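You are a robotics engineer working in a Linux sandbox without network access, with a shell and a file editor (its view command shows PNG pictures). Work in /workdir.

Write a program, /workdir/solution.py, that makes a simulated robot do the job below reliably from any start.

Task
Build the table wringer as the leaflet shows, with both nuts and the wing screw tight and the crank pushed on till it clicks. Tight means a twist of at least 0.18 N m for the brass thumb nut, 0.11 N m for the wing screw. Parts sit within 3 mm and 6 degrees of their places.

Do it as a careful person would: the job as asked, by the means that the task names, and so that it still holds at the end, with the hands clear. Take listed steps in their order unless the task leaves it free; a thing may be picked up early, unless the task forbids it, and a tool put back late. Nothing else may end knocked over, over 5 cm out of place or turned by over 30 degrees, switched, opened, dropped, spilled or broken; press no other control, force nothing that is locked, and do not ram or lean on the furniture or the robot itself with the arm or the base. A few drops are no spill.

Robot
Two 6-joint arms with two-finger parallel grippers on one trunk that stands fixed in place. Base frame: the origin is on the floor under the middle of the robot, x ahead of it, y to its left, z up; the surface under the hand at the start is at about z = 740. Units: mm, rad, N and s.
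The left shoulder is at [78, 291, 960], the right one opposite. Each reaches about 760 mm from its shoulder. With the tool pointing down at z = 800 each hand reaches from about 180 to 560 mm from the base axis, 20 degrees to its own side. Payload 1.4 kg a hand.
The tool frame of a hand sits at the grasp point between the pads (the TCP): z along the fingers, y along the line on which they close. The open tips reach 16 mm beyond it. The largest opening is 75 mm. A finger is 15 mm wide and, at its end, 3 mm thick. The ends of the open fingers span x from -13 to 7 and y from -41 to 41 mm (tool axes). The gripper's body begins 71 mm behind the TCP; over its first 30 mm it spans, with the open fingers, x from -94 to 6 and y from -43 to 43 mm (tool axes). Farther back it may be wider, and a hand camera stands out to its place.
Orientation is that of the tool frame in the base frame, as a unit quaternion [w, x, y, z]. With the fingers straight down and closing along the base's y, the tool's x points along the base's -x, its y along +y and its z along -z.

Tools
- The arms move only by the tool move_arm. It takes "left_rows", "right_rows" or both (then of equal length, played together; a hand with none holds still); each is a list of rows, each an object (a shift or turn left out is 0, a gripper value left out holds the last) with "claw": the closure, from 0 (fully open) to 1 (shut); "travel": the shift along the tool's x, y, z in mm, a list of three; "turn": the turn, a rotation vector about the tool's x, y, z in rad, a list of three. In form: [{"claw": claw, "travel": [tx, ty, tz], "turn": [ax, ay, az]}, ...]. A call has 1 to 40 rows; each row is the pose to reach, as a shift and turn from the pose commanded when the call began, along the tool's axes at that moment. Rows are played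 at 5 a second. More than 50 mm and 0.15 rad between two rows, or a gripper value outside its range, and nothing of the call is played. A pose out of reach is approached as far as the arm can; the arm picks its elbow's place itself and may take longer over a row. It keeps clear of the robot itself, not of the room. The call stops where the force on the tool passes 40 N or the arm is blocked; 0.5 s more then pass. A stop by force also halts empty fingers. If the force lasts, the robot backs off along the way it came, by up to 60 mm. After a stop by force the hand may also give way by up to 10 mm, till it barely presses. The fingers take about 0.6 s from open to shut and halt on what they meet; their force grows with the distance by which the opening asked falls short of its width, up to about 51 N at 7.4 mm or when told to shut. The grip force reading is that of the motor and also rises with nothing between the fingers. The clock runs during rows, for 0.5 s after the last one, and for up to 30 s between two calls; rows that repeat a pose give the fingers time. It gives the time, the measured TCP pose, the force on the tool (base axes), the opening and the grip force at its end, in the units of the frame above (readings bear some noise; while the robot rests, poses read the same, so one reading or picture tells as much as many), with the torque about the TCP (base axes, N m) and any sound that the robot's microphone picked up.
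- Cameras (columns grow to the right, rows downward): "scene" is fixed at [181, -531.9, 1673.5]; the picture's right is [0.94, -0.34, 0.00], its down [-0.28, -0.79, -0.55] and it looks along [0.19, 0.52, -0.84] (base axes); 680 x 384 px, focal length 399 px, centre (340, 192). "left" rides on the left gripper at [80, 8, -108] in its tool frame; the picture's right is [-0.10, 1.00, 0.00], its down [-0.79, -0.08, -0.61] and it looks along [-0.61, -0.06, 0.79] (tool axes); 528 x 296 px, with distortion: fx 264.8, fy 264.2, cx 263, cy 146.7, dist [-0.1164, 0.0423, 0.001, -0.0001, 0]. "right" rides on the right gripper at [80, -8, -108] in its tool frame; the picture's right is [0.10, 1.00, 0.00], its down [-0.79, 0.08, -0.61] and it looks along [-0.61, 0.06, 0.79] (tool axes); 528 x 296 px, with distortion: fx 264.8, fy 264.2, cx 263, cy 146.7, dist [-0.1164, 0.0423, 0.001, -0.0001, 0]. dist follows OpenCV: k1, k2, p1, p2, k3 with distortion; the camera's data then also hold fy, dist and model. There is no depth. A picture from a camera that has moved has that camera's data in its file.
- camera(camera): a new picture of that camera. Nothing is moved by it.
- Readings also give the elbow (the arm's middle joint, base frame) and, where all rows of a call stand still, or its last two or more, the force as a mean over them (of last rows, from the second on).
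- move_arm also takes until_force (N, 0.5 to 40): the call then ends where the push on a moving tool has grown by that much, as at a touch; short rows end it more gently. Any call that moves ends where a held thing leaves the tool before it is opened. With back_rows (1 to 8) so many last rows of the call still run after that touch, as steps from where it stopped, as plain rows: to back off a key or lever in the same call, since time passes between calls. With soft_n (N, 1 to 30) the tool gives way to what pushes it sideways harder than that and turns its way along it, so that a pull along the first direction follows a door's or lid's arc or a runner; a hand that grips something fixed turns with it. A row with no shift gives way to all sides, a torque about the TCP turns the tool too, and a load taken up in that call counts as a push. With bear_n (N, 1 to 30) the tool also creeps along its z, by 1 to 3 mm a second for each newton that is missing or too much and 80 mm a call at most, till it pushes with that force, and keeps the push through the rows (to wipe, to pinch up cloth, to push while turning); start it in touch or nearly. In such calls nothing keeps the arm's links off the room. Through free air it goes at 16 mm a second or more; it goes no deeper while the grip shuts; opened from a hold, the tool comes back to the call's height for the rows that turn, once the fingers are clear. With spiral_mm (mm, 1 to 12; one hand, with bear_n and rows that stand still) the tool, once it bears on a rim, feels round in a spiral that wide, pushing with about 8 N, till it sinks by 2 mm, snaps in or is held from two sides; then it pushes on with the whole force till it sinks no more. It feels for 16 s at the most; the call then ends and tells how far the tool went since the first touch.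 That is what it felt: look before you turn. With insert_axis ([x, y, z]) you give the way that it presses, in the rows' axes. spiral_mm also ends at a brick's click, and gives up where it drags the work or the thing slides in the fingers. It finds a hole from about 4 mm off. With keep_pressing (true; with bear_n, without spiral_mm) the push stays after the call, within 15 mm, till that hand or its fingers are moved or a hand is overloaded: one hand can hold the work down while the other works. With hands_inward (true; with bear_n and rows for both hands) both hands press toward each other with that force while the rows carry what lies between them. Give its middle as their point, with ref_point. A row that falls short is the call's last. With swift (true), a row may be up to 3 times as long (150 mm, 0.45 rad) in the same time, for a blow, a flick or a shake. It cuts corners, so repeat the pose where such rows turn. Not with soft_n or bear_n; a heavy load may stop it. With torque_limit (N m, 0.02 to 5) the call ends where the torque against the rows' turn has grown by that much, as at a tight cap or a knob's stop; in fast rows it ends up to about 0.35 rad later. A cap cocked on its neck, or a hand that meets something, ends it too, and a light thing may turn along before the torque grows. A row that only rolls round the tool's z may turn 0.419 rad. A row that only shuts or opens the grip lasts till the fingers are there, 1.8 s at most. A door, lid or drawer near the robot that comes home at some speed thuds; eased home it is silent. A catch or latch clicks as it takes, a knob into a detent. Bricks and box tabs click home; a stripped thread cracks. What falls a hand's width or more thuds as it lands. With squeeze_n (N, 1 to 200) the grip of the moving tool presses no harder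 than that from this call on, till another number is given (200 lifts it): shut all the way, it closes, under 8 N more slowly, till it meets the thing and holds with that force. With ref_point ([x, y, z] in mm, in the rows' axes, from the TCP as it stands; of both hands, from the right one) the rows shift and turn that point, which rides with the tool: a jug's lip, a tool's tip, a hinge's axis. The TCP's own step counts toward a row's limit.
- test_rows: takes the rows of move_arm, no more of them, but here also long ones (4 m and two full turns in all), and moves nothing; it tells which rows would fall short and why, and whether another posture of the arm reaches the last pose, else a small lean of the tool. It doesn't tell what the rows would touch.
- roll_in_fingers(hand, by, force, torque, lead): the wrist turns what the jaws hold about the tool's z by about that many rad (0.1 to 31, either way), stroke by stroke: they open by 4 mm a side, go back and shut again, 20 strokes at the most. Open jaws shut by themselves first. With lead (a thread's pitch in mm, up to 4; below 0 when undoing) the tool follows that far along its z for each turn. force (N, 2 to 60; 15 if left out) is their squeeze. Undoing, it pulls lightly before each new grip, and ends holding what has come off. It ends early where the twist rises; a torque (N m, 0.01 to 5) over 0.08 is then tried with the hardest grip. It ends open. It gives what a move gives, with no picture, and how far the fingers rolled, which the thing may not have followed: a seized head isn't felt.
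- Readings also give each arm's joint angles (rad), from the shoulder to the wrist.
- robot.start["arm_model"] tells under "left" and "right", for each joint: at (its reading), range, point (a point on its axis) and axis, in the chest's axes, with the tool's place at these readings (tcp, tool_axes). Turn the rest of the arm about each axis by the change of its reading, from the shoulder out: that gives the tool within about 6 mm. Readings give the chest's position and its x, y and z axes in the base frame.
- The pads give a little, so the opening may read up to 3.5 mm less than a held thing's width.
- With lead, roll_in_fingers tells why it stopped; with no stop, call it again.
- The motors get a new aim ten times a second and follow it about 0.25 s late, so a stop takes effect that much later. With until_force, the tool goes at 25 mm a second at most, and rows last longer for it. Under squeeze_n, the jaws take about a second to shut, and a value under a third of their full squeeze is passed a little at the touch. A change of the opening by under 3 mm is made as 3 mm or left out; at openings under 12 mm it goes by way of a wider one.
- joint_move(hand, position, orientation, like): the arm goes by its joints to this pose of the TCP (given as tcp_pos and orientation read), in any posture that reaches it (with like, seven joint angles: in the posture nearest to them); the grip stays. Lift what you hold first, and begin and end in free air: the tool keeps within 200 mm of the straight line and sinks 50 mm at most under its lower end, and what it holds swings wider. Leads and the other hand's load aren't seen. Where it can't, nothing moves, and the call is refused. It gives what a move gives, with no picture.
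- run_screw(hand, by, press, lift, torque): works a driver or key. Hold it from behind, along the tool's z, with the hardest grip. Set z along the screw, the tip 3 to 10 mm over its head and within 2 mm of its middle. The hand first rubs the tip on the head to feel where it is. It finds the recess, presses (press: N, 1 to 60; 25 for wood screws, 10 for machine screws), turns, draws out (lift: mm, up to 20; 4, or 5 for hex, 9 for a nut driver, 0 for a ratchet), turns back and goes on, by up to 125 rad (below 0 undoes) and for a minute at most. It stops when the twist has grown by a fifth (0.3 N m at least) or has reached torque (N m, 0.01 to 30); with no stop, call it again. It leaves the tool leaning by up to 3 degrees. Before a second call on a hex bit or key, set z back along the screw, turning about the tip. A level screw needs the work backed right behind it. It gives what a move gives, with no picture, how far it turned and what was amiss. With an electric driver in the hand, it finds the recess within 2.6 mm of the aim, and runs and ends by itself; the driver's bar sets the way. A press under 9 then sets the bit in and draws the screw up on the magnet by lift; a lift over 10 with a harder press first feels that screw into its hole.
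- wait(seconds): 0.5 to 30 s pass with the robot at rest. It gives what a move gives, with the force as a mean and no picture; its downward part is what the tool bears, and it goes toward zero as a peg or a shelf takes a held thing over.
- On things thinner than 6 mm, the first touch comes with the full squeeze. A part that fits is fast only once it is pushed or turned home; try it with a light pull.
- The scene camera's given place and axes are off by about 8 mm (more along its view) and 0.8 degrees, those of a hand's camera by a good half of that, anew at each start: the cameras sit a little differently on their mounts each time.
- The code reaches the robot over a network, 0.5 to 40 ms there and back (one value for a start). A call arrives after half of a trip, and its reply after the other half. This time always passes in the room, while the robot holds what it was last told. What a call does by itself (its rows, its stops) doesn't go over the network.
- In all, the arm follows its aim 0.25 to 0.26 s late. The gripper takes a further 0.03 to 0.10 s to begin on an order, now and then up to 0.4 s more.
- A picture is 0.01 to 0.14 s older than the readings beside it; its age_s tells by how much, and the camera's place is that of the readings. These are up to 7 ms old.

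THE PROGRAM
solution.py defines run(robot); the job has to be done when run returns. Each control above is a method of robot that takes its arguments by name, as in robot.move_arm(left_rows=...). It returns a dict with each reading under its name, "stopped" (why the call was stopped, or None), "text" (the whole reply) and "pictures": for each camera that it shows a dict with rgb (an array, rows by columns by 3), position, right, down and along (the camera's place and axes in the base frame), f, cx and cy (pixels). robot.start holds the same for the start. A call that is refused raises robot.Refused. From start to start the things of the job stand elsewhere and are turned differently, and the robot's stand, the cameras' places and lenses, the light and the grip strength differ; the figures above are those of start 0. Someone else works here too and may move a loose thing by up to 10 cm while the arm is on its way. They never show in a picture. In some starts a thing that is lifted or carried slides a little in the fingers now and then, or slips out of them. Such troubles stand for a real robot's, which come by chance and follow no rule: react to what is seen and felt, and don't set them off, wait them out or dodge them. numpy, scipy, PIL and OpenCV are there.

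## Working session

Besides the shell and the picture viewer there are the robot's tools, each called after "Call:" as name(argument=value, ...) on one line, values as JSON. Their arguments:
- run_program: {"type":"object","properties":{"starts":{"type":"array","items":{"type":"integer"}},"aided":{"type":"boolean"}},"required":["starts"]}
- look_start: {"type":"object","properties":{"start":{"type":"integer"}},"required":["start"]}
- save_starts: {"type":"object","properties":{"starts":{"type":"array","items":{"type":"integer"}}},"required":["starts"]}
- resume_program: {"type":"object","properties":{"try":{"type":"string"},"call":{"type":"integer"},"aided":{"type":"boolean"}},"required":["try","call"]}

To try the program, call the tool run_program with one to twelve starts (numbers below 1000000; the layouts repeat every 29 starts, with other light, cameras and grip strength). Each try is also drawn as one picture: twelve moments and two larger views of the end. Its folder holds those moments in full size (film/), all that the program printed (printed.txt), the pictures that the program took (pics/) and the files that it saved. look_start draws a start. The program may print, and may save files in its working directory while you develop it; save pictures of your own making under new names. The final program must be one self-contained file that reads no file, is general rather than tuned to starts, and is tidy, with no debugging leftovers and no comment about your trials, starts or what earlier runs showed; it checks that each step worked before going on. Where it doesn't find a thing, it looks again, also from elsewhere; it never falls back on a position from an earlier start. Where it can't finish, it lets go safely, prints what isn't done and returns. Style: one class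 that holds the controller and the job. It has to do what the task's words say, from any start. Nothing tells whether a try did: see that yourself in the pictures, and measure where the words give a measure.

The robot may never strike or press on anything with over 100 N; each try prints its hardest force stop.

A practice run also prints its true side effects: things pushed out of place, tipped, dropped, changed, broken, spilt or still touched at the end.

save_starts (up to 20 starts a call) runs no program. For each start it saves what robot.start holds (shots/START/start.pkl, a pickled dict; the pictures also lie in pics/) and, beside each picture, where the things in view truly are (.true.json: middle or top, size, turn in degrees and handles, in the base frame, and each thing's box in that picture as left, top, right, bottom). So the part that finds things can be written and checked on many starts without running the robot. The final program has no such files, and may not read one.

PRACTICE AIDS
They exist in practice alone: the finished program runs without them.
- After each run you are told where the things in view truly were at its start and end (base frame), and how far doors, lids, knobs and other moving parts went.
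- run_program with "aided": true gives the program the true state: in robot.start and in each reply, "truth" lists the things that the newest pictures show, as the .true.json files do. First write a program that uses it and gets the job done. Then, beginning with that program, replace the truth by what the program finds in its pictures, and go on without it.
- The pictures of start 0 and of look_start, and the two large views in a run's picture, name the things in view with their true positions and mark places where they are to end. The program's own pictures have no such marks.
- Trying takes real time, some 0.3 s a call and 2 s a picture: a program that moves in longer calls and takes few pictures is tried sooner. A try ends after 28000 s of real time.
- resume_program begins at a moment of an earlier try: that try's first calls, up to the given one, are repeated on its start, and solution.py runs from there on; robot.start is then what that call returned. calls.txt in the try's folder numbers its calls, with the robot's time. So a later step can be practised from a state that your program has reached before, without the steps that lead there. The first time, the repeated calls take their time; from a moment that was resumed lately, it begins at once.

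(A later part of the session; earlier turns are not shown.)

```bash
cd /workdir; grep -n -E "SETBACK|TUG|INSTALL|> move" runs/043_start222/log.txt | cut -c1-190 | head -120
```

```text
40:108 203s INSTALL pan [ 0.  0. 14.]
62:163 269s INSTALL bearing [100.   0.  58.]
77:194 312s INSTALL bearing [-100.    0.   58.]
101:244 393s INSTALL wooden roller [ 0.  0. 80.]
124:301 475s INSTALL top roller [  0.   0. 124.]
142:344 534s INSTALL block [100.    0.  123.5]
166:393 610s INSTALL block [-100.     0.   123.5]
183:427 656s INSTALL spring [  0.   0. 145.]
200:456 700s INSTALL beam [  0.   0. 176.]
201:456 700s TUG beam left [191.9 110.5 740. ] z [   0.    0. -100.] y [50. 86.  0.] reach 0.396 tip [ 69.7 -12.4  23. ]
206:462 711s   > move_arm | stops so far: 1, the hardest at 48 N stopped in row 6 (left hand): the force on the tool passed its limit at 48 N (the readings are from after the stop); the comm
214:468 722s TUG beam left [192.  111.2 740. ] z [   0.    0. -100.] y [-49.  87.   0.] reach 0.297 tip [ 70.2 -12.4  23. ]
220:476 734s   > move_arm | stops so far: 2, the hardest at 48 N stopped in row 5 (left hand): the force on the tool passed its limit at 47 N (the readings are from after the stop); the comm
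228:482 743s TUG beam left [191.4 111.1 740. ] z [   0.    0. -100.] y [51. 86.  0.] reach 0.691 tip [-70.2 -12.4  23. ]
239:493 762s TUG beam left [191.6 101.9 740. ] z [   0.    0. -100.] y [-49.  87.   0.] reach 0.604 tip [-69.8 -12.4  23. ]
245:498 772s   > move_arm | stops so far: 3, the hardest at 48 N stopped in row 7 (left hand): the force on the tool passed its limit at 41 N (the readings are from after the stop); the comm
253:505 789s TUG beam right [191.2 100.9 740. ] z [   0.    0. -100.] y [51. 86.  0.] reach 0.306 tip [ 69.8 -12.4  23. ]
265:522 825s TUG beam left [192.8  98.9 740. ] z [   0.    0. -100.] y [  1. 100.   0.] reach 0.317 tip [70.  11.5 23. ]
273:534 853s   > move_arm | stops so far: 4, the hardest at 59 N stopped in row 5 (left hand): the force on the tool passed its limit at 59 N (the readings are from after the stop); the comm
283:545 880s TUG beam right [192.3 100.4 740. ] z [   0.    0. -100.] y [51. 86.  0.] reach 0.469 tip [-70.2 -12.4  23. ]
294:554 896s TUG beam right [192.9  98.9 740. ] z [   0.    0. -100.] y [-34.  94.   0.] reach 0.637 tip [-69.8 -12.5  23. ]
304:563 912s SETBACK the beam does not get nearer to its place
305:563 912s INSTALL beam [  0.   0. 176.]
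306:563 912s TUG beam right [192.5  99.1 740. ] z [   0.    0. -100.] y [-50.  87.   0.] reach 0.279 tip [ 30.3 -12.4  23. ]
316:572 926s TUG beam left [195.1 100.2 740. ] z [   0.    0. -100.] y [-63.  78.   0.] reach 0.393 tip [ 30.3 -12.4  23. ]
321:580 946s   > move_arm | stops so far: 5, the hardest at 59 N stopped in row 6 (left hand): the force on the tool passed its limit at 47 N (the readings are from after the stop); the comm
329:586 956s TUG beam right [194.6 101.8 740. ] z [   0.    0. -100.] y [19. 98.  0.] reach 0.621 tip [-30.1 -12.5  23. ]
339:595 979s TUG beam left [194.5 100.4 740. ] z [   0.    0. -100.] y [19. 98.  0.] reach 0.521 tip [ 29.9 -12.5  23. ]
345:604 1000s   > move_arm | stops so far: 6, the hardest at 59 N stopped in row 6 (left hand): the force on the tool passed its limit at 44 N (the readings are from after the stop); the com
353:610 1011s TUG beam left [194.4 101.6 740. ] z [   0.    0. -100.] y [  2. 100.   0.] reach 0.686 tip [-30.  -12.5  23. ]
364:620 1030s TUG beam left [205.2 116.  740. ] z [   0.    0. -100.] y [77. 64.  0.] reach 0.74 tip [-30.4 -12.3  23. ]
374:628 1044s TUG beam left [205.3 116.1 740. ] z [   0.    0. -100.] y [-86.  50.   0.] reach 0.236 tip [-29.6 -12.2  23. ]
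379:634 1056s   > move_arm | stops so far: 7, the hardest at 59 N stopped in row 6 (left hand): the force on the tool passed its limit at 50 N (the readings are from after the stop); the com
387:641 1070s TUG beam right [205.2 115.  740. ] z [   0.    0. -100.] y [-86.  51.   0.] reach 0.457 tip [-29.6 -12.2  23. ]
398:651 1096s SETBACK the beam does not get nearer to its place
399:651 1096s INSTALL beam [  0.   0. 176.]
400:651 1096s TUG beam left [206.8 113.7 740. ] z [   0.    0. -100.] y [87. 49.  0.] reach 0.542 tip [ 29.6 -12.2  23. ]
405:659 1115s   > move_arm | stops so far: 8, the hardest at 59 N stopped in row 6 (left hand): the force on the tool passed its limit at 42 N (the readings are from after the stop); the com
413:665 1125s TUG beam left [206.1 116.1 740. ] z [ -6. -16. -98.] y [-94.  34.   0.] reach 0.256 tip [ 30.5 -12.2  24. ]
418:673 1138s   > move_arm | stops so far: 9, the hardest at 59 N stopped in row 5 (left hand): the force on the tool passed its limit at 56 N (the readings are from after the stop); the com
426:679 1149s TUG beam left [205.1 115.5 740. ] z [ -6.  16. -98.] y [94. 34.  0.] reach 0.629 tip [-70.5 -12.2  24. ]
436:689 1167s TUG beam left [218.1  91.1 740. ] z [  0. -26. -97.] y [100.   1.   0.] reach 0.584 tip [-30.7 -12.   24.4]
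441:694 1177s   > move_arm | stops so far: 10, the hardest at 59 N stopped in row 6 (left hand): the force on the tool passed its limit at 46 N (the readings are from after the stop); the co
449:700 1189s TUG beam left [219.2  90.7 740. ] z [  0. -26. -97.] y [100.   2.   0.] reach 0.293 tip [ 69.3 -12.   24.4]
454:707 1202s   > move_arm | stops so far: 11, the hardest at 59 N stopped in row 5 (left hand): the force on the tool passed its limit at 57 N (the readings are from after the stop); the co
462:713 1214s TUG beam right [219.6  90.2 740. ] z [ -0.  26. -97.] y [-100.   -2.    0.] reach 0.639 tip [-69.3 -12.   24.4]
472:725 1239s TUG beam right [220.1  89.3 740. ] z [  4.  26. -97.] y [-99.  16.   0.] reach 0.529 tip [ 30.7 -12.1  24.4]
482:734 1254s TUG beam left [220.  162.3 740. ] z [  9. -24. -97.] y [94. 35.  0.] reach 0.154 tip [ 69.4 -12.2  24.4]
488:742 1277s SETBACK the beam is not where it was
492:744 1282s INSTALL beam [  0.   0. 176.]
493:744 1282s TUG beam left [218.8  90.3 740. ] z [   0.    0. -100.] y [100.   1.   0.] reach 0.611 tip [ 29.5 -12.   23. ]
503:754 1300s TUG beam right [219.   91.4 740. ] z [   0.    0. -100.] y [76. 65.  0.] reach 0.163 tip [-30.4 -12.3  23. ]
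513:763 1324s TUG beam right [215.2 109.6 740. ] z [ -1.  26. -97.] y [-100.   -2.    0.] reach 0.281 tip [ 70.7 -12.   24.4]
525:775 1349s TUG beam left [221.4 118.3 740. ] z [   0.    0. -100.] y [-99.  16.   0.] reach 0.23 tip [ 70.5 -12.1  23. ]
531:781 1368s   > move_arm | stops so far: 12, the hardest at 62 N stopped in row 5 (left hand): the force on the tool passed its limit at 62 N (the readings are from after the stop); the co
539:789 1386s TUG beam left [220.2 128.6 740. ] z [  9. -24. -97.] y [93. 36.  0.] reach 0.197 tip [ 69.4 -12.2  24.4]
544:797 1407s   > move_arm | stops so far: 13, the hardest at 62 N stopped in row 4 (left hand): the force on the tool passed its limit at 52 N (the readings are from after the stop); the co
552:804 1424s TUG beam right [221.  118.3 740. ] z [   0.    0. -100.] y [-66.  75.   0.] reach 0.642 tip [-69.7 -12.4  23. ]
562:815 1441s TUG beam right [220.2 117.7 740. ] z [   0.    0. -100.] y [ -2. 100.   0.] reach 0.208 tip [ 30.  -12.5  23. ]
572:824 1456s TUG beam left [222.6 118.  740. ] z [   0.    0. -100.] y [-36.  93.   0.] reach 0.658 tip [-29.8 -12.5  23. ]
582:834 1481s SETBACK the beam does not get nearer to its place
583:834 1481s INSTALL beam [  0.   0. 176.]
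584:834 1481s TUG beam right [219.7 118.  740. ] z [   0.    0. -100.] y [-36.  93.   0.] reach 0.476 tip [-29.8 -12.5  23. ]
594:843 1504s TUG beam left [222.4 117.3 740. ] z [   0.    0. -100.] y [-20.  98.   0.] reach 0.517 tip [ 30.1 -12.5  23. ]
604:852 1527s TUG beam right [220.5 118.  740. ] z [-10.  49. -87.] y [-98. -20.   0.] reach 0.637 tip [-28.8 -11.8  25.8]
614:863 1552s TUG beam left [223.6 117.3 740. ] z [   0.    0. -100.] y [16. 99.  0.] reach 0.467 tip [ 69.9 -12.5  23. ]
619:870 1570s   > move_arm | stops so far: 14, the hardest at 62 N stopped in row 6 (left hand): the force on the tool passed its limit at 46 N (the readings are from after the stop); the co
627:876 1580s TUG beam left [221.2 117.8 740. ] z [-16. -47. -87.] y [ 95. -32.   0.] reach 0.404 tip [-31.2 -11.6  25.8]
633:883 1591s   > move_arm | stops so far: 15, the hardest at 62 N stopped in row 5 (left hand): the force on the tool passed its limit at 54 N (the readings are from after the stop); the co
641:890 1606s TUG beam right [222.5 117.3 740. ] z [  0. -17. -98.] y [-100.   -3.    0.] reach 0.403 tip [-69.4 -12.   24. ]
666:935 1682s INSTALL collar [100.  -16.5 192. ]
684:962 1720s INSTALL collar [-100.    16.5  192. ]
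693:975 1745s SETBACK the collar can't be made out in the fingers
697:983 1759s INSTALL collar [-100.    16.5  192. ]
715:1011 1790s INSTALL nut [100.  -16.5 204. ]
767:1153 2053s   > move_arm | stops so far: 15, the hardest at 62 N stopped in row 7 (left hand): the torque grew by the amount asked; the commanded pose is now the measured one
770:1169 2070s INSTALL nut [-100.    16.5  204. ]
811:1285 2303s   > move_arm | stops so far: 15, the hardest at 62 N stopped in row 25 (left hand): the torque grew by the amount asked; the commanded pose is now the measured one
814:1301 2321s INSTALL screw [  0.   0. 167.]
884:1465 2658s   > move_arm | stops so far: 15, the hardest at 62 N stopped in row 20 (left hand): the torque grew by the amount asked; the commanded pose is now the measured one
886:1473 2669s   > move_arm | stops so far: 15, the hardest at 62 N stopped in row 4 (left hand): the torque grew by the amount asked; the commanded pose is now the measured one
889:1479 2677s INSTALL board [ 0.  57.6 88. ]
917:1523 2739s INSTALL board [  0.  -57.6  88. ]
930:1549 2780s   > move_arm | stops so far: 15, the hardest at 62 N stopped in row 3 (right hand): the held thing left the tool; the commanded pose is now the measured one
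931:1549 2780s SETBACK the board slipped from the fingers
937:1556 2795s INSTALL board [  0.  -57.6  88. ]
940:1557 2798s   > move_arm | stops so far: 16, the hardest at 62 N stopped in row 3 (right hand): the force on the tool passed its limit at 43 N (the readings are from after the stop); the 
941:1557 2798s SETBACK the right hand was stopped: stopped in row 3 (right hand): the force on the tool passed its limit at 43 N (the readings are from after the stop); the commanded pose is
944:1560 2805s INSTALL board [  0.  -57.6  88. ]
951:1567 2820s SETBACK the board is not where it was
954:1569 2823s INSTALL board [  0.  -57.6  88. ]
958:1573 2830s   > move_arm | stops so far: 17, the hardest at 62 N stopped in row 3 (right hand): the force on the tool passed its limit at 43 N (the readings are from after the stop); the 
959:1574 2833s   > move_arm | stops so far: 18, the hardest at 62 N stopped in row 7 (right hand): the force on the tool passed its limit at 48 N (the readings are from after the stop); the 
960:1574 2833s SETBACK the right hand was stopped: stopped in row 7 (right hand): the force on the tool passed its limit at 48 N (the readings are from after the stop); the commanded pose is
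963:1577 2840s INSTALL board [  0.  -57.6  88. ]
977:1602 2884s SETBACK the board is not where it was
980:1604 2890s INSTALL board [  0.  -57.6  88. ]
981:1604 2890s SETBACK the board is out of reach
985:1613 2913s INSTALL board [  0.  -57.6  88. ]
991:1623 2935s SETBACK the board is not where it was
```

```bash
cd /workdir; sed -n '200,272p;641,665p' runs/043_start222/log.txt | cut -c1-170; cat src/fz_grips.py
```

```text
456 700s INSTALL beam [  0.   0. 176.]
456 700s TUG beam left [191.9 110.5 740. ] z [   0.    0. -100.] y [50. 86.  0.] reach 0.396 tip [ 69.7 -12.4  23. ]
459 706s   meas 459 beam share 0.70 n 158 sur 0  [ 0.7  0.3 -0.3] [ 0.  -0.1 -0.2]
460 707s     mv [ 2.9 -0.4 -2.6] [-0.   0.3 -0.2] dz 2.6 F [1.2, 1.5, 2.4] [0.01, 0.08, -0.02] 24.4
461 709s     mv [ 0.  -0.3 -1.5] [-0.1 -0.4 -0.3] dz 1.5 F [0.3, 0.5, 2.8] [0.02, 0.09, -0.02] 24.4
461 709s   appr calls 1 miss [-0.2 -0.2  1.5] F [0.3, 0.5, 2.8]
462 711s   > move_arm | stops so far: 1, the hardest at 48 N stopped in row 6 (left hand): the force on the tool passed its limit at 48 N (the readings are from after the
462 711s     mv [0. 0. 0.] [0. 0. 0.] dz 0.0 F [3.9, -2.9, 15.7] [-0.04, -0.07, -0.01] 24.4
462 711s     end of stroke tq -0.01 F [3.9, -2.9, 15.7] 24.4
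464 714s     mv [ 3.1 -0.2  1.8] [-0.   0.8  0.1] dz -1.8 F [1.5, 0.2, -3.7] [-0.04, -0.02, -0.01] 24.4
465 714s   meas 465 beam share 0.87 n 174 sur 0  [0.1 0.1 0.2] [ 0.  0. -0.]
466 717s     mv [1.7 0.4 1.7] [-0.1  0.6 -0. ] dz -1.6 F [1.5, -0.3, -4.2] [-0.06, -0.07, 0.0] 24.4
468 722s   meas 468 frame share 0.90 n 437 sur 1  [0.5 0.4 0.4] [-0.1  0.1  0.2]
468 722s   tugged to [192.  111.2 740. ]
468 722s TUG beam left [192.  111.2 740. ] z [   0.    0. -100.] y [-49.  87.   0.] reach 0.297 tip [ 70.2 -12.4  23. ]
471 727s   meas 471 beam share 0.62 n 132 sur 0 BAD [-0.6  0.1 -0.1] [0. 0. 0.]
471 727s   meas 471 beam share 0.62 n 132 sur 0  [-0.6  0.1 -0. ] [0. 0. 0.]
472 728s     mv [ 2.5  3.7 -1.4] [-0.7  0.5 -0.2] dz 1.4 F [0.5, 0.5, 3.3] [-0.05, 0.09, 0.08] 23.9
473 730s     mv [ 1.5  2.7 -0.6] [-0.5  0.4 -0.2] dz 0.5 F [-1.6, 0.8, 2.6] [-0.03, 0.1, 0.06] 23.9
475 732s   appr calls 3 miss [-0.4  0.5 -0.8] F [-3.7, 1.9, 2.3]
476 734s   > move_arm | stops so far: 2, the hardest at 48 N stopped in row 5 (left hand): the force on the tool passed its limit at 47 N (the readings are from after the
476 734s     mv [0. 0. 0.] [0. 0. 0.] dz 0.0 F [3.5, 0.8, 6.2] [-0.06, -0.15, 0.02] 23.9
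476 734s     end of stroke tq 0.02 F [3.5, 0.8, 6.2] 23.9
478 737s     mv [ 1.3  2.7 -0.6] [-0.6  0.5  0.1] dz 0.7 F [0.9, -0.1, -4.8] [-0.06, -0.03, -0.04] 23.9
479 737s   meas 479 beam share 0.85 n 163 sur 0  [ 0.  -0.  -0.4] [ 0.1 -0.1 -0. ]
480 741s     mv [ 0.8  1.3 -0.8] [-0.4  0.2 -0. ] dz 0.9 F [-2.3, 1.7, -1.3] [-0.08, -0.02, -0.04] 23.9
482 743s   meas 482 frame share 0.82 n 423 sur 1  [-2.3 -0.6  0.2] [-0.1  0.1 -0.5]
482 743s   tugged to [191.4 111.1 740. ]
482 743s TUG beam left [191.4 111.1 740. ] z [   0.    0. -100.] y [51. 86.  0.] reach 0.691 tip [-70.2 -12.4  23. ]
485 749s   meas 485 beam share 0.63 n 110 sur 0 BAD [-0.4  0.2  0.1] [-0.  0.  0.]
485 749s   meas 485 beam share 0.63 n 110 sur 0  [-0.4  0.2  0. ] [-0.  0.  0.]
486 750s     mv [ 1.9  0.4 -1. ] [-0.4  0.7 -0. ] dz 0.9 F [2.3, -0.9, 1.9] [0.1, -0.05, 0.01] 23.9
487 752s     mv [ 2.   0.  -1.1] [-0.3  0.1  0.1] dz 1.0 F [-0.1, 1.0, 1.5] [0.06, -0.01, -0.02] 23.9
489 754s   appr calls 3 miss [ 0.2 -0.1  0.1] F [-3.1, 4.7, 1.9]
490 757s     mv [ 37.8  29.1 -14.9] [-6.7  8.9  2.3] dz 13.5 F [3.4, 1.3, 19.5] [0.08, 0.08, -0.1] 22.9
490 757s     end of stroke tq -0.1 F [3.4, 1.3, 19.5] 22.9
492 762s     mv [ 1.6 -0.6  3. ] [0.4 0.3 0.6] dz -2.8 F [1.6, -1.0, -3.7] [-0.13, 0.05, -0.03] 23.9
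493 762s   meas 493 beam share 0.86 n 137 sur 1  [-0.1  0.   0.6] [-0.  0.  0.]
493 762s   tugged to [191.6 101.9 740. ]
493 762s TUG beam left [191.6 101.9 740. ] z [   0.    0. -100.] y [-49.  87.   0.] reach 0.604 tip [-69.8 -12.4  23. ]
495 767s   meas 495 beam share 0.54 n 132 sur 1 BAD [-1.1 -0.4  0. ] [-0.   0.1  0.4]
495 767s   meas 495 beam share 0.54 n 132 sur 0  [-1.2 -0.5 -0.1] [-0.   0.   0.4]
496 768s     mv [ 0.4  3.2 -0.9] [-0.7 -0.   0.4] dz 0.8 F [-0.8, -0.3, 2.9] [0.11, -0.06, -0.04] 23.9
497 770s     mv [0.7 0.7 0.1] [-0.4  0.1  0.3] dz -0.1 F [-0.4, 0.8, 2.1] [0.07, -0.05, -0.05] 23.9
497 770s   appr calls 1 miss [-1.   0.3 -0. ] F [-0.4, 0.8, 2.1]
498 772s   > move_arm | stops so far: 3, the hardest at 48 N stopped in row 7 (left hand): the force on the tool passed its limit at 41 N (the readings are from after the
498 772s     mv [0. 0. 0.] [0. 0. 0.] dz 0.0 F [2.2, -1.3, 12.2] [0.06, -0.21, 0.06] 23.9
498 772s     end of stroke tq 0.06 F [2.2, -1.3, 12.2] 23.9
500 776s     mv [0.7 2.4 3. ] [-0.7  0.1  0.1] dz -3.0 F [0.4, -0.2, -4.5] [-0.03, 0.0, -0.01] 23.9
501 776s   meas 501 beam share 0.85 n 168 sur 0  [-0.   0.   0.4] [ 0. -0. -0.]
502 779s     mv [0.7 1.2 2.5] [-0.6 -0.   0.2] dz -2.4 F [2.1, -1.1, -3.2] [-0.09, -0.01, -0.01] 23.9
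505 789s   meas 505 frame share 0.85 n 601 sur 3  [-0.6 -2.2 -1. ] [-0.1  0.3 -0.1]
505 789s   tugged to [191.2 100.9 740. ]
505 789s TUG beam right [191.2 100.9 740. ] z [   0.    0. -100.] y [51. 86.  0.] reach 0.306 tip [ 69.8 -12.4  23. ]
508 794s   meas 508 beam share 0.50 n 141 sur 1 BAD [-0.8 -1.3  0.1] [-0. -0.  0.]
508 794s   meas 508 beam share 0.50 n 141 sur 0 BAD [-0.9 -1.4  0.1] [-0. -0.  0.]
511 804s   meas 511 beam share 0.93 n 353 sur 2  [-1.3 -3.2 -0.9] [0.  0.1 0. ]
515 815s     mv [-2.3 -2.7  0.6] [ 0.5 -0.7 -0.1] dz -0.7 F [-1.4, -0.9, 2.8] [-0.12, -0.06, 0.0] 23.9
516 817s     mv [-1.9 -1.3  0.6] [ 0.2 -0.6 -0.1] dz -0.6 F [-0.6, -0.8, 2.9] [-0.08, -0.03, 0.03] 23.9
518 819s   appr calls 3 miss [ 0.8  0.3 -0.6] F [-5.4, -11.1, 1.4]
519 821s     mv [ 16.6 -14.3 -11.9] [ 2.9  5.  -0.8] dz 12.1 F [-8.5, -9.2, 14.5] [0.09, -0.17, -0.08] 23.4
519 821s     end of stroke tq -0.08 F [-8.5, -9.2, 14.5] 23.4
521 825s     mv [-3.5 -0.2  6.6] [ 0.4 -0.6  0.3] dz -6.8 F [0.0, -0.5, -3.4] [0.05, -0.12, -0.03] 23.9
522 825s   meas 522 beam share 1.00 n 279 sur 1  [-0.3  0.1  1.2] [-0. -0.  0.]
522 825s   tugged to [192.8  98.9 740. ]
522 825s TUG beam left [192.8  98.9 740. ] z [   0.    0. -100.] y [  1. 100.   0.] reach 0.317 tip [70.  11.5 23. ]
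525 840s   meas 525 beam share 0.00 n 0 sur 257 BAD [10.3  1.6 -4.8] [ 0.9 -2.6  1. ]
526 841s     mv [-1.1 -0.4  0.8] [ 0.3 -0.3 -0.1] dz -0.8 F [0.4, 0.3, -3.8] [-0.05, -0.03, -0.01] 23.9
528 843s   meas 528 beam share 0.99 n 281 sur 2  [ 2.3  1.4 -0.1] [ 0.1 -0.   0.1]
531 849s     mv [ 0.9 -0.  -1. ] [0.1 0.3 0.2] dz 1.0 F [-0.2, 0.3, 2.5] [-0.03, 0.11, -0.05] 23.7
532 850s     mv [ 2.6  1.8 -1.4] [-0.3  0.7  0.2] dz 1.4 F [0.7, 0.1, 2.4] [-0.02, 0.08, -0.04] 23.7
533 851s     mv [ 0.6  0.8 -0.5] [-0.   0.2  0.1] dz 0.5 F [-3.3, 1.3, 2.6] [-0.05, 0.07, 0.02] 23.7
533 851s   appr calls 1 miss [-0.6  0.8  0.5] F [-3.3, 1.3, 2.6]
890 1606s TUG beam right [222.5 117.3 740. ] z [  0. -17. -98.] y [-100.   -3.    0.] reach 0.403 tip [-69.4 -12.   24. ]
894 1619s   meas 894 beam share 1.00 n 137 sur 1  [-1.2  0.9 -0.4] [ 0.1  0.1 -0.1]
895 1621s     mv [ 1.5  2.6 -1.4] [ 0.5  0.4 -0.5] dz 1.6 F [-1.0, -0.7, 2.7] [-0.09, -0.02, 0.02] 23.7
896 1622s     mv [ 0.1  1.8 -0.9] [ 0.6  0.1 -0.4] dz 0.9 F [-0.8, -0.9, 2.6] [-0.02, -0.03, 0.01] 23.7
897 1623s   appr calls 2 miss [-1.4 -0.4  0.5] F [-3.6, -8.5, 2.4]
898 1627s     mv [-14.2   5.4 -12.9] [-0.4 -3.4  0.1] dz 10.3 F [-3.3, 10.8, 27.6] [0.29, -0.13, 0.03] 23.4
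898 1627s     end of stroke tq 0.03 F [-3.3, 10.8, 27.6] 23.4
900 1630s     mv [-0.7  3.   3.9] [-0.1 -0.  -0.4] dz -3.9 F [0.7, 0.6, -3.0] [0.05, -0.03, -0.07] 23.7
901 1630s   meas 901 beam share 0.95 n 168 sur 0  [-0.2  0.1  0.6] [-0. -0. -0.]
901 1630s   tugged to [232.9  82.9 740. ]
901 1630s PLAN beam left cost 3.5 tilt -20 lean 0 at [-20.7   0.   10.1] [232.9  82.9 740. ] -> [410.1  79.3 916. ] cpu 0.1
907 1647s   meas 907 beam share 0.99 n 188 sur 0  [ 1.4  0.3 -0.1] [ 0. -0.  0.]
911 1652s   appr calls 3 miss [ 0.2 -0.7 -0.3] F [-2.6, 3.9, 2.7]
912 1654s   shut 53.8 [0.9, -3.2, 3.2]
914 1656s   load 914 beam share 0.92 n 98 w 53.8 [0.8 0.  0. ] [ 0.1  0.  -0.1]
917 1665s   meas 917 frame share 0.74 n 87 sur 1  [-0.1 -0.  -0.2] [0.1 0.  0.1]
917 1665s   load 917 beam share 0.92 n 102 w 53.8 [1.2 0.1 2.6] [-0.2 -0.1 -0.3]
919 1666s   meas 919 frame share 0.75 n 93 sur 2  [ 0.2 -0.4 -0.5] [0.  0.  0.1]
919 1666s   load 919 beam share 0.94 n 102 w 53.8 [1.3 0.1 2.6] [-0.2  0.1 -0.2]
926 1673s   creep to 37.0 True 0.5,1.6,53.3 -0.0,0.2,45.6 -0.2,0.4,43.1 -0.4,-0.3,41.4 -0.4,-0.5,38.4 -0.6,0.1,37.1 F [1.8, -1.8, -1.8]
932 1679s   creep to -1.0 False -0.7,0.6,5.4 -0.3,0.2,4.1 -0.5,0.4,2.7 -0.5,0.4,2.2 -1.7,0.5,1.7 F [-3.0, 0.7, 9.2]
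935 1682s   meas 935 frame share 0.90 n 212 sur 2  [-0.3 -0.   1.1] [ 0.1  0.1 -0.1]
935 1682s   meas 935 beam share 0.98 n 169 sur 1  [ 0.6 -0.4 -0.2] [ 0.  0. -0.]
935 1682s   GAUGE 935 beam [ 0.8 -0.5 -1.3] True 0.98/171 [-0.2 -0.   0. ]
935 1682s CK beam cpu 216 rss 374
# ---------------------------------------------------------------------------------------------
# How each part may be gripped, and where it belongs.

def grips(points, yaws, tilts, width, depths=(9,), leans=(0,), best=10):
    """Tool poses in a part's axes that pinch it at a depth beyond the TCP; angles in degrees."""
    k, yaw, tilt, lean, depth = grid(range(len(points)), yaws, tilts, leans, depths)
    at = np.array(points, float)[k]
    poses = (shift(at) @ spin("z", yaw * DEG) @ spin("x", lean * DEG) @ spin("y", -tilt * DEG)
             @ DOWN @ shift(0, 0, -depth))
    return Record(poses=poses, width=width, tilts=tilt, leans=lean, costs=(
        ((tilt - best) / 45) ** 2 + (at[:, 0] / 50) ** 2 + abs(lean) / 30 + (depth - depths[0]) / 4))


def joined(*sets):
    return Record(width=sets[0].width, **{key: np.concatenate([vars(one)[key] for one in sets])
                                          for key in ("poses", "tilts", "leans", "costs")})


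def clear_of_crank(choice, opening, back=0):
    """Those of some tool poses at which the fingers, drawn back along x, are clear of the crank."""
    balls = hand_balls("left", opening)
    centres = apply(shift(back, 0, 0) @ choice.poses, balls[:, :3])
    gaps = distance(SHAPES["crank"], centres.reshape(-1, 3)).reshape(len(centres), -1) - balls[:, 3]
    return Record(**{key: value[gaps.min(1) > 2] if np.ndim(value) else value
                     for key, value in vars(choice).items()})


def two_sided(choice):
    """Grips from above, and their mirror images from below."""
    mirrored = np.diag([1, 1, -1, 1]) @ choice.poses @ np.diag([1, -1, 1, 1])
    return joined(choice, Record(**{**vars(choice), "poses": mirrored}))


def pushes():
    """Tool poses in the crank's axes that put the edge of the shut fingertips on the end of its hub."""
    side, slope, roll = grid(np.arange(-120, 121, 20), np.arange(15, 76, 10), np.arange(0, 360, 30))
    turns = spin("x", side * DEG) @ spin("z", -slope * DEG) @ spin("y", -90 * DEG) @ spin("z", roll * DEG)
    tips = (1, 0, 16) - np.clip(4 * turns[:, 0, :3], -1, 1) * (5.5, 2.8, 0)
    return clear_of_crank(Record(poses=shift(21.4, 0, 0) @ turns @ shift(-tips), costs=slope / 60), 0, 4)


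PUSHES = pushes()
TILTS = (-30, -20, -10, 0, 10, 20, 30, 38, 45)
ROLLER_GRIPS = grips([(x, 0, 0) for x in (-40, -20, 0, 20, 40)], (0, 180), TILTS[1:], 44, (4, 9, 12))
GRIPS = {
    "pan": grips([(x, 48.6, 13) for x in (-43, -20, 0, 20, 43)], (0, 180), TILTS[1:], 2.7),
    "bearing": grips([(0, 0, 15)], (90,), TILTS, 25.2, best=0),
    "wooden roller": ROLLER_GRIPS,
    "top roller": ROLLER_GRIPS,
    "block": grips([(0, 0, 21)], (90,), TILTS, 24.8),
    "spring": grips([(0, 0, 19)], (0,), TILTS, 12, (6,)),
    "beam": grips([(x, 0, 12) for x in (-20, 0, 20)], (0,), TILTS, 54, (7,)),
    "collar": grips([(0, 0, 10.5)], (0,), TILTS[1:], 19, (9.5,)),
    "nut": grips([(0, 0, 13)], (0,), TILTS[1:], 26.7, (7,)),
    "screw": grips([(0, 0, 51.5)], (90,), (-90, -70, -50, -42, 0, 42, 50, 70, 90), 49, (12,), best=0),
    "board": joined(
        grips([(x, 0, 10.5) for x in (-40, -20, 0, 20, 40)], (0,), TILTS[1:], 50, (9.5,)),
        *(grips([(x, 0, 6) for x in (-15, 0, 15)], (0,), (0, 15, 30, 45), 50, (depth,), (-lean, lean))
          for lean, depth in ((25, 2), (32, -1)))),
    "guide": grips([(0, 0, 15)], (0,), TILTS, 20.2, (7,)),
    "crank": two_sided(clear_of_crank(grips([(15.4, y, 0) for y in range(21, 42, 4)], (90, -90),
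                                            (-45, -38) + TILTS + (50,), 7.5, (9, 12)), 16)),
}


def tugs(points, opening, overs=(3, 6), corner=0, rolls=0):
    """Tool poses with the fingertips as low as some points, and reaching more or less far over them.

    On a square thing with corners this far out, they bite before they reach its middle. A hand that
    is rolled lifts its camera off the table, so that it can lie flatter and reach farther."""
    k, yaw, tilt, over = grid(range(len(points)), range(0, 360, 10),
                              (-30, -20, -10, 0, 15, 30, 40, 45, 49, 52, 54, 56, 58, 60, 63), overs)
    roll = np.broadcast_to(rolls, len(points))[k]
    tilted = spin("y", -tilt * DEG) @ DOWN @ spin("z", roll * DEG)
    tips = apply(tilted, np.concatenate([finger_cuts(opening, side)[0] for side in SIGNS]))
    poses = (shift(np.array(points)[k]) @ spin("z", yaw * DEG)
             @ shift(over - apply(tilted, finger_cuts(0, 1)[0])[..., 0].max(1), 0, -tips[..., 2].min(1)) @ tilted)
    bite = over + corner * np.sin(abs(45 - yaw % 90) * DEG)
    costs = ((tilt - 10) / 45) ** 2 + 9 * np.maximum(1 - bite / 9, 0) ** 2 + abs(over - 6) / 15 + abs(roll) / 12
    return Record(poses=poses[bite >= 3], costs=costs[bite >= 3], width=opening)


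def pinches(heights, opening, corner=0, rolls=0):
    return tugs([(0, 0, z) for z in heights], opening, np.arange(-9, 10, 2), corner, rolls)


# Rough holds on things as they lie, for those that are out of the reach of all proper grips. The
# flat ones are not pinched, but drawn along under the fingertips.
TUGS = {
    "pan": tugs([(x, y, 6) for s in SIGNS for x, y in ((87.5 * s, 0), (0, 48.6 * s))], 30),
    "bearing": pinches((3, 6), 50, 18), "block": pinches((8, 13, 16, 2.5, 2.5), 46, 18, (0, 0, 0, 28, -28)),
    "nut": pinches((3, 6), 45), "collar": pinches((2.5,), 38), "guide": pinches((5, 10), 40),
    "spring": tugs([(x, 0, 3) for x in (-45, 0, 45)], 34),
    "screw": tugs([(0, 10, 2.5), (0, -8, 2.5)], 74),
    "crank": tugs([(10, 0, 3), (15, 30, 3), (45, 60, 3)], 48),
    "beam": tugs([(x, y, 23) for x in (-70, -30, 30, 70) for y in (-12, 0, 12)], 24, (6,)),
    "board": tugs([(x, y, 19) for x in (-40, -20, 0, 20, 40) for y in (-12, 0, 12)], 24, (6,)),
}
FLAT_THINGS = ("beam", "board")
# What a grip costs that is only a last resort.
POOR = 10

# The motions that leave a part as it was.
HALF_TURNS, ANY_TURN = spin("z", np.array([0, np.pi])), spin("z", np.arange(24) * 15 * DEG)
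ROLLS = spin("x", np.array([0, -9, 9, -17, 17, -24, 24, -31, 31]) * DEG)
ALIKE = {"wooden roller": ROLLS, "top roller": ROLLS, "crank": np.eye(4)[None],
         "collar": ANY_TURN, "nut": ANY_TURN, "guide": ANY_TURN}


def seat(kind, x, y, z, touches, free, drops=(0,), rest=0, bias=0, axis=(0, 0, 1)):
    """A part's place in the frame. It may catch at the heights `touches`, is clear of all at the
    height `free`, and may be let go `drops` above its place and `bias` along x from it; a thread
    holds it up by `rest`."""
    level = np.dot((x, y, z), axis)
    return Record(kind=kind, pose=shift(x, y, z) @ spin("x", -90 * DEG * axis[0]), drops=drops,
                  touches=np.subtract(touches, level), free=free - level, rest=rest,
                  bias=np.array([bias, 0, 0]), axis=np.array(axis, float))


STEPS = [
    [seat("pan", 0, 0, 14, (176, 118, 88, 37), 234, (0, 8, 16, 25))],
    [seat("bearing", 100 * s, 0, 58, (176,), 228, (20, 30, 40, 50, 60, 70), bias=s) for s in SIGNS],
    [seat("wooden roller", 0, 0, 80, (182, 101), 234, (0, 8))],
    [seat("top roller", 0, 0, 124, (182,), 234)],
    [seat("block", 100 * s, 0, 123.5, (176, 168), 228, (12, 18, 26), bias=s) for s in SIGNS],
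    [seat("spring", 0, 0, 145, (176,), 224)],
    [seat("beam", 0, 0, 176, (219,), 234)],
    [seat("collar", *stud, 192, (219,), 234) for stud in STUDS],
    [seat("nut", *stud, 204, (219,), 234, rest=8) for stud in STUDS],
    [seat("screw", 0, 0, 167, (196.1,), 211, rest=9)],
    [seat("board", 0, PIN_Y, 88, (99,), 114), seat("board", 0, -PIN_Y, 88, (118,), 133)],
    [seat("guide", PIN_X * s, -PIN_Y, 100, (118,), 133) for s in SIGNS],
    [seat("crank", 118.5, 0, 80, (138,), 160, axis=(1, 0, 0))],
]
# Shifts along the camera's line of sight, for further tries at a part that catches.
ASIDES = (0, 0, 2.5, -2.5)
# How the parts may be turned in their seats; the crank hangs askew till it is pushed home.
WOBBLES = {"screw": spin("z", np.arange(-45, 45, 5) * DEG),
           "crank": twist(np.outer(np.arange(-8, 9, 4).repeat(3), (0, 0, 0, DEG, 0, 0))
                          + np.outer((0, 5, 9) * 5, (0, 0, 0, 0, 0, DEG)))}
# How far off their seats the parts may lie that nothing centres.
LOOSE = {"pan": 2.4, "spring": 3.0}
# Where a threaded part is pinched to be turned, the least width that it has there, the angle after
# which it looks the same to the fingers, and the twist (N m) to which it is brought.
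PITCH = 1.25
THREADS = {"nut": Record(height=13, depth=7, opening=42, least=21, sector=5 * DEG, twist=0.3),
           "screw": Record(height=51.5, depth=7, opening=64, least=10, sector=90 * DEG, twist=0.25)}

# The frame is too heavy to be carried or dragged, but one end of it can be lifted and swung round.
# From these stations (x, yaw and a range of y) the arms reach all of its seats.
STATIONS = np.array([flat(x, y, yaw * DEG) for x, yaws, first, last in (
    (350, (35, 215), -140, 10), (350, (46, 226), -140, 120), (350, (55, 235), -180, 220),
    (364, (28,), -130, 240), (378, (34, 214), -130, 10), (378, (45, 225), -180, 240),
    (378, (55, 64, 235, 244), -180, 70), (406, (35, 215), 30, 240), (406, (46, 226), -180, 10),
    (406, (57, 237), -180, 70), (436, (50, 230), -200, -150), (436, (35, 215), 130, 240))
    for yaw in yaws for y in range(first, last + 1, 25)])
CHEEKS = np.array([(100.0, 0, 0), (-100.0, 0, 0)])
CHEEK_GRIPS = (grips([(100, 17 * s, 160) for s in SIGNS], (90, -90), (0, 20, 35), 15),
               grips([(100, 0, 160)], (0, 180), (0, 20, 35), 53.2))
HEAVE = 30
FOOTPRINT, WORK_ZONE = (-124.6, 115, 69.3), (-155, 205, 100)
LANDMARKS = skin("frame", 14)[::4]
FIXTURES = ("leaflet", "cradle", "holder")


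def apart(poses, others):
    """For two stacks of the frame's poses, how far its two cheeks have to go from one to the other."""
    a, b = ((apply(T, CHEEKS) @ (1, 1j, 0)).astype("c8") for T in (poses, others))
    return abs(a[:, None, 0] - b[:, 0]) + abs(a[:, None, 1] - b[:, 1])


def swinging(end, angle, shares):
    """The frame's motion while one end swings; it turns on the leading corner of the other."""
    x, y = np.where(end > 0, FOOTPRINT[0], FOOTPRINT[1]), 55 * end * np.sign(angle)
    return about(np.stack([x, y, 0 * x], -1), spin("z", angle * shares))


def thing_at(kind, pose):
    return Record(kind=kind, model=SHAPES[kind], pose=pose, hand=None, seat=None, sits=False,
                  lost=False, unsure=False, snags=0)


# The things to be found, the larger ones first, and the first views of each hand.
GROUPS = [{"beam": 1, "pan": 1, "wooden roller": 1, "spring": 1}, {"top roller": 1},
          {"board": 2, "crank": 1},
          {"holder": 1, "screw": 1, "block": 2, "bearing": 2, "nut": 2, "guide": 2, "collar": 2}]
VIEWS = [(240, 480, 1020, 20, 3), (330, 480, 1060, 15, 15), (330, 400, 1025, 85, 0),
         (330, 200, 1025, 60, 0), (330, 120, 1060, -15, 15), (240, 130, 1020, -20, 3),
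         (330, 330, 1025, -80, 0), (300, 520, 1020, -60, 0)]


CELLS = np.stack(grid(np.arange(170, 730, 20), np.arange(-720, 721, 20), TABLE + 8), 1)
```

```bash
cd /workdir; cat src/j_plan.py
```

```text
    # -- choosing grips, and ways to bring a part from one place to another ---------------------

    @staticmethod
    def resting(thing, pose, cost=0.0):
        """A place from which a thing is lifted, or on which it is set down."""
        poses = pose @ ALIKE.get(thing.kind, HALF_TURNS)
        return Record(pose=pose, poses=poses, ends=poses, cost=cost, costs=np.zeros(len(poses)),
                      way=np.outer((0, 15, 35, 55), (0, 0, 1)), slack=10, allowed=True, finesse=0, wary=False)

    def source(self, thing):
        """The place where a thing is now, on the table or in the frame."""
        place = self.resting(thing, thing.pose)
        if thing.seat:
            rise = np.linspace(0, thing.seat.free - self.height(thing), 6)
            place.way, place.slack = np.outer(rise, self.frame.pose[:3, :3] @ thing.seat.axis), 6
        elif min(norm((thing.pose[:3, 3] - shoulder(hand))[:2]) for hand in HANDS) > 560:
            place.way = place.way[:3]
        return place

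    def seating(self, spot, wary=False):
        """The place of a part in the frame; a wary hand also seeks a good view of the frame."""
        pose, axis = self.frame.pose @ spot.pose, self.frame.pose[:3, :3] @ spot.axis
        swings = np.arange(-90, 91, 10) * DEG
        turns = {"screw": ANY_TURN, "crank": spin("x", swings)}.get(
            spot.kind, ALIKE.get(spot.kind, HALF_TURNS))
        k, drop = grid(range(len(turns)), spot.drops)
        ends = pose @ turns[k]
        way = np.outer(np.linspace(0, spot.free, int(spot.free / 18) + 2), axis)
        allowed = abs(GRIPS["screw"].tilts) <= 50 if spot.kind == "screw" else True
        return Record(pose=pose, poses=shift(np.outer(drop, axis)) @ ends, ends=ends, cost=0.0,
                      costs=4 * swings[k] ** 2 if spot.kind == "crank" else drop / 45, way=way,
                      slack=6, allowed=allowed, finesse=5, wary=wary and spot.kind != "crank")

    @staticmethod
    def backed(tools, mm):
        """Tool poses drawn back upward, as far as that is square to the fingers' closing."""
        across = tools[..., :3, 1]
        return shift(mm * unit((0, 0, 1) - across * across[..., 2:])) @ tools

    def raised(self, hand, tool, mm):
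        """A tool pose drawn back upward; where the arm can't keep its attitude, it leans outward."""
        tool = self.backed(tool, mm)
        tips = apply(tool, (0, 0, 16))
        axis = np.cross(unit((tips - shoulder(hand)) * (1, 1, 0)), (0, 0, 1))
        leaning = about(tips, twist(np.outer(np.arange(0, 36, 5) * DEG, np.r_[0, 0, 0, axis]))) @ tool
        return leaning[np.argmax(np.minimum(self.reach(hand, leaning), 0.05))]

    def poor_view(self, hand, tools):
        """A cost for tool poses from which the camera sees little of the frame, or sees it flatly."""
        x, y, z = np.moveaxis(apply(inv(tools @ self.mount[hand]) @ self.frame.pose, LANDMARKS), -1, 0)
        seen = (abs(x) < z) & (abs(y) < 0.55 * z) & (y < np.maximum(abs(x) - 0.15 * z, 0))
        tilt = -np.arcsin(tools[..., 2, 0]) / DEG
        return 2.5 * np.maximum(1 - seen.mean(-1) / 0.35, 0) + 2.5 * (np.maximum(tilt - 5, 0) / 25) ** 2

    def shunned(self, hand, tools):
        """A cost for tool poses like those at which something has gone wrong before."""
        cost = np.zeros(tools.shape[:-2])
        for tool in self.mishaps[hand]:
            miss = tools - tool
            cost += 3 * np.maximum(1 - norm(miss[..., :3, 3]) / 60 - norm(norm(miss[..., :3, :3])) / 1.2, 0)
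        return cost

    def rate(self, thing, place, exact=True):
        """Finds what each grip costs at a place, for each hand, and in which of its poses."""
        grip, kept = GRIPS[thing.kind], (thing.pose, thing.hand)
        thing.pose, thing.hand = place.pose, None
        drop = norm(place.poses[:, :3, 3] - place.ends[:, :3, 3])[:, None]
        share = np.maximum(1 - drop / np.maximum(norm(place.way), 1e-6), 0)
        tools = (shift(share[..., None] * place.way) @ place.poses[:, None])[:, None] @ grip.poses[:, None]
        costs = []
        for hand in HANDS:
            ends = np.stack([tools[:, :, 0], tools[:, :, -1], self.backed(tools[:, :, 0], 35)])
            q, margin = self.posture(hand, ends)
            margin, bend = margin.min(0), q[..., 2].min(0) - FOREARM_BEND
            cost = np.where((margin > 0.01) & place.allowed, place.costs[:, None] + grip.costs / 2
                            + 2 * np.maximum(1 - margin / 0.2, 0) ** 2 + POOR * (margin < 0.04)
                            + place.finesse * np.maximum(1 - bend / 0.95, 0) ** 1.5
                            + self.shunned(hand, tools[:, :, 0]), np.inf)
            if place.wary:
                cost[cost < np.inf] += self.poor_view(hand, tools[cost < np.inf, -2])
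            if exact:
                self.add_clearance(hand, thing, tools, cost, grip.width + place.slack)
            else:
                low = apply(tools[:, :, 0], hand_balls(hand, round(grip.width))[::3, :3])[..., 2].min(-1)
                cost[low < TABLE + 2] = np.inf
            costs.append(cost)
        thing.pose, thing.hand = kept
        place.rated, place.best, place.exact = np.min(costs, 1), np.argmin(costs, 1), exact
        return place

    def add_clearance(self, hand, thing, tools, cost, opening):
        """Adds a cost for lack of room, wherever that may decide between the poses of a grip."""
        done = np.zeros(cost.shape, bool)
        while True:
            best = cost.argmin(0), np.arange(cost.shape[1])
            todo = ~done[best] & np.isfinite(cost[best])
            if not todo.any():
                return
            pick = best[0][todo], best[1][todo]
            paths = np.concatenate([tools[pick], *(self.backed(tools[pick][:, :1], mm)
                                                   for mm in (15, 35))], 1)
            gap = self.clearance(hand, paths[:, 0], opening, [thing], alone=True)
            gap[self.clearance(hand, paths[:, 0], opening, alone=True) < 1] = -FAR
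            clear = gap > -0.5
            if clear.any():
                rest = self.clearance(hand, paths[clear, 1:].reshape(-1, 4, 4), opening, [thing], alone=True)
                gap[clear] = np.minimum(gap[clear], rest.reshape(clear.sum(), -1).min(1))
            cost[pick] += np.where(gap > -0.5, 3 * np.maximum(1 - gap / 7, 0) ** 2 + POOR * (gap < 1.5), np.inf)
            done[pick] = True

    def pick_cost(self, thing):
        return self.rate(thing, self.source(thing)).rated.min()

    def rough_holds(self, thing, hand):
        """The better rough holds of a hand on a thing, each as its cost, the hand and its pose."""
        holds, found = TUGS[thing.kind], []
        tools = thing.pose @ inv(LYING.get(thing.kind, np.eye(4))) @ holds.poses
        margin = self.reach(hand, np.stack([tools, self.backed(tools, 35)])).min(0)
        costs = holds.costs + 3 * np.maximum(1 - margin / 0.12, 0) ** 2 + self.shunned(hand, tools)
        order = np.argsort(np.where(margin > 0.01, costs, np.inf))[:(margin > 0.01).sum()]
        for chunk in np.array_split(order, len(order) // 150 + 1):
            if len(chunk) and len(found) < 80:
                gaps = np.min([self.clearance(hand, self.backed(tools[chunk], mm), holds.width, alone=True)
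                               for mm in (0, 15, 35)], 0)
                found += [(costs[k] + 3 * max(1 - gap / 7, 0) ** 2, hand, tools[k])
                          for k, gap in zip(chunk, gaps) if gap > 1]
        return found

    def tug_ways(self, thing, hand, tool, lift):
        """The better shifts along the table that a roughly held thing has room for."""
        length, heading = grid(np.arange(30, 241, 30), np.arange(24) * 15 * DEG)
        ways = np.c_[length * np.cos(heading), length * np.sin(heading), 0 * length]
        steps = shift(ways[:, None] * np.r_[1:9, 8][:, None] / 8 + np.outer(np.arange(9) < 8, (0, 0, lift)))
        points = apply(thing.pose, skin(thing.kind, 16))
        room = self.gaps(apply(steps, points).reshape(-1, len(points), 3), [thing]).min(1).reshape(-1, 9)
        now, away = self.gaps(points[None], [thing]).min(), norm(steps[..., :3, 3])
        good = (room > np.minimum(now - 2 + away / 10, 18)).all(1) & (room[:, -1] > 15)
        good &= apply_planes(self.table, apply(steps[:, -1], points)).max(1) < -10
        good &= self.reach(hand, steps @ tool).min(1) > 0.01
        spans = norm(apply(steps[:, -1] @ thing.pose, thing.model.middle)[:, :2] - shoulder(hand)[:2])
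        wish = np.maximum(abs(spans - 370) - 90, 0) / 25 + length / 150 - np.minimum(room[:, -1], 45) / 30
        wish += self.shunned(hand, steps[:, -1] @ tool) + lift / 18
        order, found = np.argsort(np.where(good, wish, np.inf))[:good.sum()], []
        for k in order:
            if len(found) < 12:
                gap = self.clearance(hand, steps[k] @ tool, TUGS[thing.kind].width, [thing], alone=True)
                if (gap > np.minimum(away[k] / 10, 6)).all():
                    found.append(Record(cost=wish[k], way=ways[k], up=np.array([0, 0, lift])))
        return found

    def rough_hold(self, thing):
        """The best rough hold by which a thing can be moved, with its ways; None if there is none."""
        if thing.kind not in TUGS or thing.seat:
            return None
        holds, tried = [hold for hand in HANDS for hold in self.rough_holds(thing, hand)], []
        for _, hand, tool in sorted(holds, key=lambda hold: hold[0]):
            if len(tried) < 5 and all(norm((tool - other)[:3, :3].ravel()) > 0.3 for other in tried):
                tried.append(tool)
                ways = [way for lift in ((0,) if thing.model.radius > 70 else (7, 55))
                        for way in self.tug_ways(thing, hand, tool, lift)]
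                if ways:
                    return Record(hand=hand, tool=tool, ways=ways)
        return None

    def handy(self, thing):
        """Whether a hand can get hold of a thing in some way."""
        return np.isfinite(self.pick_cost(thing)) or self.rough_hold(thing) is not None

    def cost_there(self, thing, way):
        """What picking a thing up would cost once it has been shifted."""
        kept, thing.pose = thing.pose, shift(way) @ thing.pose
        cost, thing.pose = self.pick_cost(thing), kept
        return cost

    def free_spots(self, thing, keep_clear=(), room=22, spacing=30):
        """Poses on the table where a thing has room, with the room that it has there."""
        folds = FOLDS.get(thing.kind, 2)
        turns = np.arange(0, 2 * np.pi / folds - 0.01, spacing * DEG) if folds else [0]
        x, y, yaw = grid(np.arange(190, 640, spacing), np.arange(-600, 601, spacing), turns)
        lying = FLIPPED_CRANK if thing.pose[2, 2] < -0.9 else LYING.get(thing.kind, np.eye(4))
        poses = flat(x, y, yaw) @ shift(-apply(lying, thing.model.middle) * (1, 1, 0)) @ lying
        points = apply(lying, skin(thing.kind, 20)) * (1, 1, 0) + (0, 0, 8)
        points = apply(poses @ inv(lying), np.unique(points.round(), axis=0))
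        gap = np.minimum(self.gaps(points, [thing]), 10 - apply_planes(self.table, points)).min(1)
        for frames, zone in keep_clear:
            for frame in frames:
                gap = np.minimum(gap, outside(apply(inv(frame), points), zone).min(1) - 5)
        return poses[gap > room], gap[gap > room]

    def perches(self, thing):
        """Places on top of the screw's holder, where a finger can get under a board's edge."""
        poses = self.all_of("holder")[0].pose @ spin("z", np.arange(4) * 90 * DEG) @ shift(0, 12, 37.5)
        gaps = self.gaps(apply(poses, thing.model.points[::8]), [thing] + self.all_of("holder"))
        return [self.resting(thing, pose, 0.5) for pose in poses[gaps.min(1) > 10]]

    def stopovers(self, thing, room=22, spacing=30):
        """Places on which a thing may be set down to be gripped anew."""
        poses, gap = self.free_spots(thing, (), room, spacing)
        xy = apply(poses, thing.model.middle)[:, :2]
        spans = np.array([norm(xy - shoulder(hand)[:2]) for hand in HANDS])
        places, taken, toll = [], np.zeros(len(poses), bool), 0.5 if self.movable(thing) else POOR / 2
        for wish in (spans.max(0), abs(spans[0] - 330), spans.max(0), abs(spans[1] - 330)) * 3:
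            if not taken.all():
                k = np.argmin(np.where(taken, np.inf, wish - 2 * np.minimum(gap, 45)))
                here = (norm(xy - xy[k]) < 1) & ~taken
                places += [self.resting(thing, pose, toll + max(22 - size, 0) / 4)
                           for pose, size in zip(poses[here], gap[here])]
                taken |= norm(xy - xy[k]) < 50
        return places + (self.perches(thing) if thing.kind == "board" else [])

    def chain(self, thing, places):
        """The cheapest way from the first of some places to the second: its cost and its legs."""
        while True:
            rated = np.array([place.rated.ravel() + place.cost for place in places])
            legs = rated[:, None] + rated + 2
            costs, before = dijkstra(legs.min(-1), indices=0, return_predecessors=True)
            if before[1] < 0:
                return np.inf, []
            chain = [1]
            while chain[0]:
                chain.insert(0, before[chain[0]])
            if all(places[k].exact for k in chain):
                break
            for k in chain:
                if not places[k].exact:
                    self.rate(thing, places[k])
        found = []
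        for a, b in zip(chain, chain[1:]):
            side, k = np.unravel_index(legs[a, b].argmin(), places[a].rated.shape)
            found.append(Record(hand=HANDS[side], grip=GRIPS[thing.kind].poses[k], cost=legs[a, b].min(),
                                start=places[a], first=places[a].best[side, k],
                                end=places[b], last=places[b].best[side, k]))
        return costs[1], found

    def plan(self, thing, goal, direct=False):
        """The legs (hand, grip, from, to) that bring a thing to a place at the least cost."""
        places = [self.rate(thing, self.source(thing)), self.rate(thing, goal)]
        if not np.isfinite(goal.rated).any():
            raise Setback(f"the place of the {thing.kind} is out of reach")
        cost, legs = self.chain(thing, places)
        for enough, room, spacing in () if direct else ((4.6 + goal.wary, 22, 30), (2 * POOR, 9, 15)):
            if cost > enough:
                places += [self.rate(thing, place, False) for place in self.stopovers(thing, room, spacing)]
                cost, legs = self.chain(thing, places)
        if not legs:
            raise Setback(f"no grips lead the {thing.kind} to its place")
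        return legs
```

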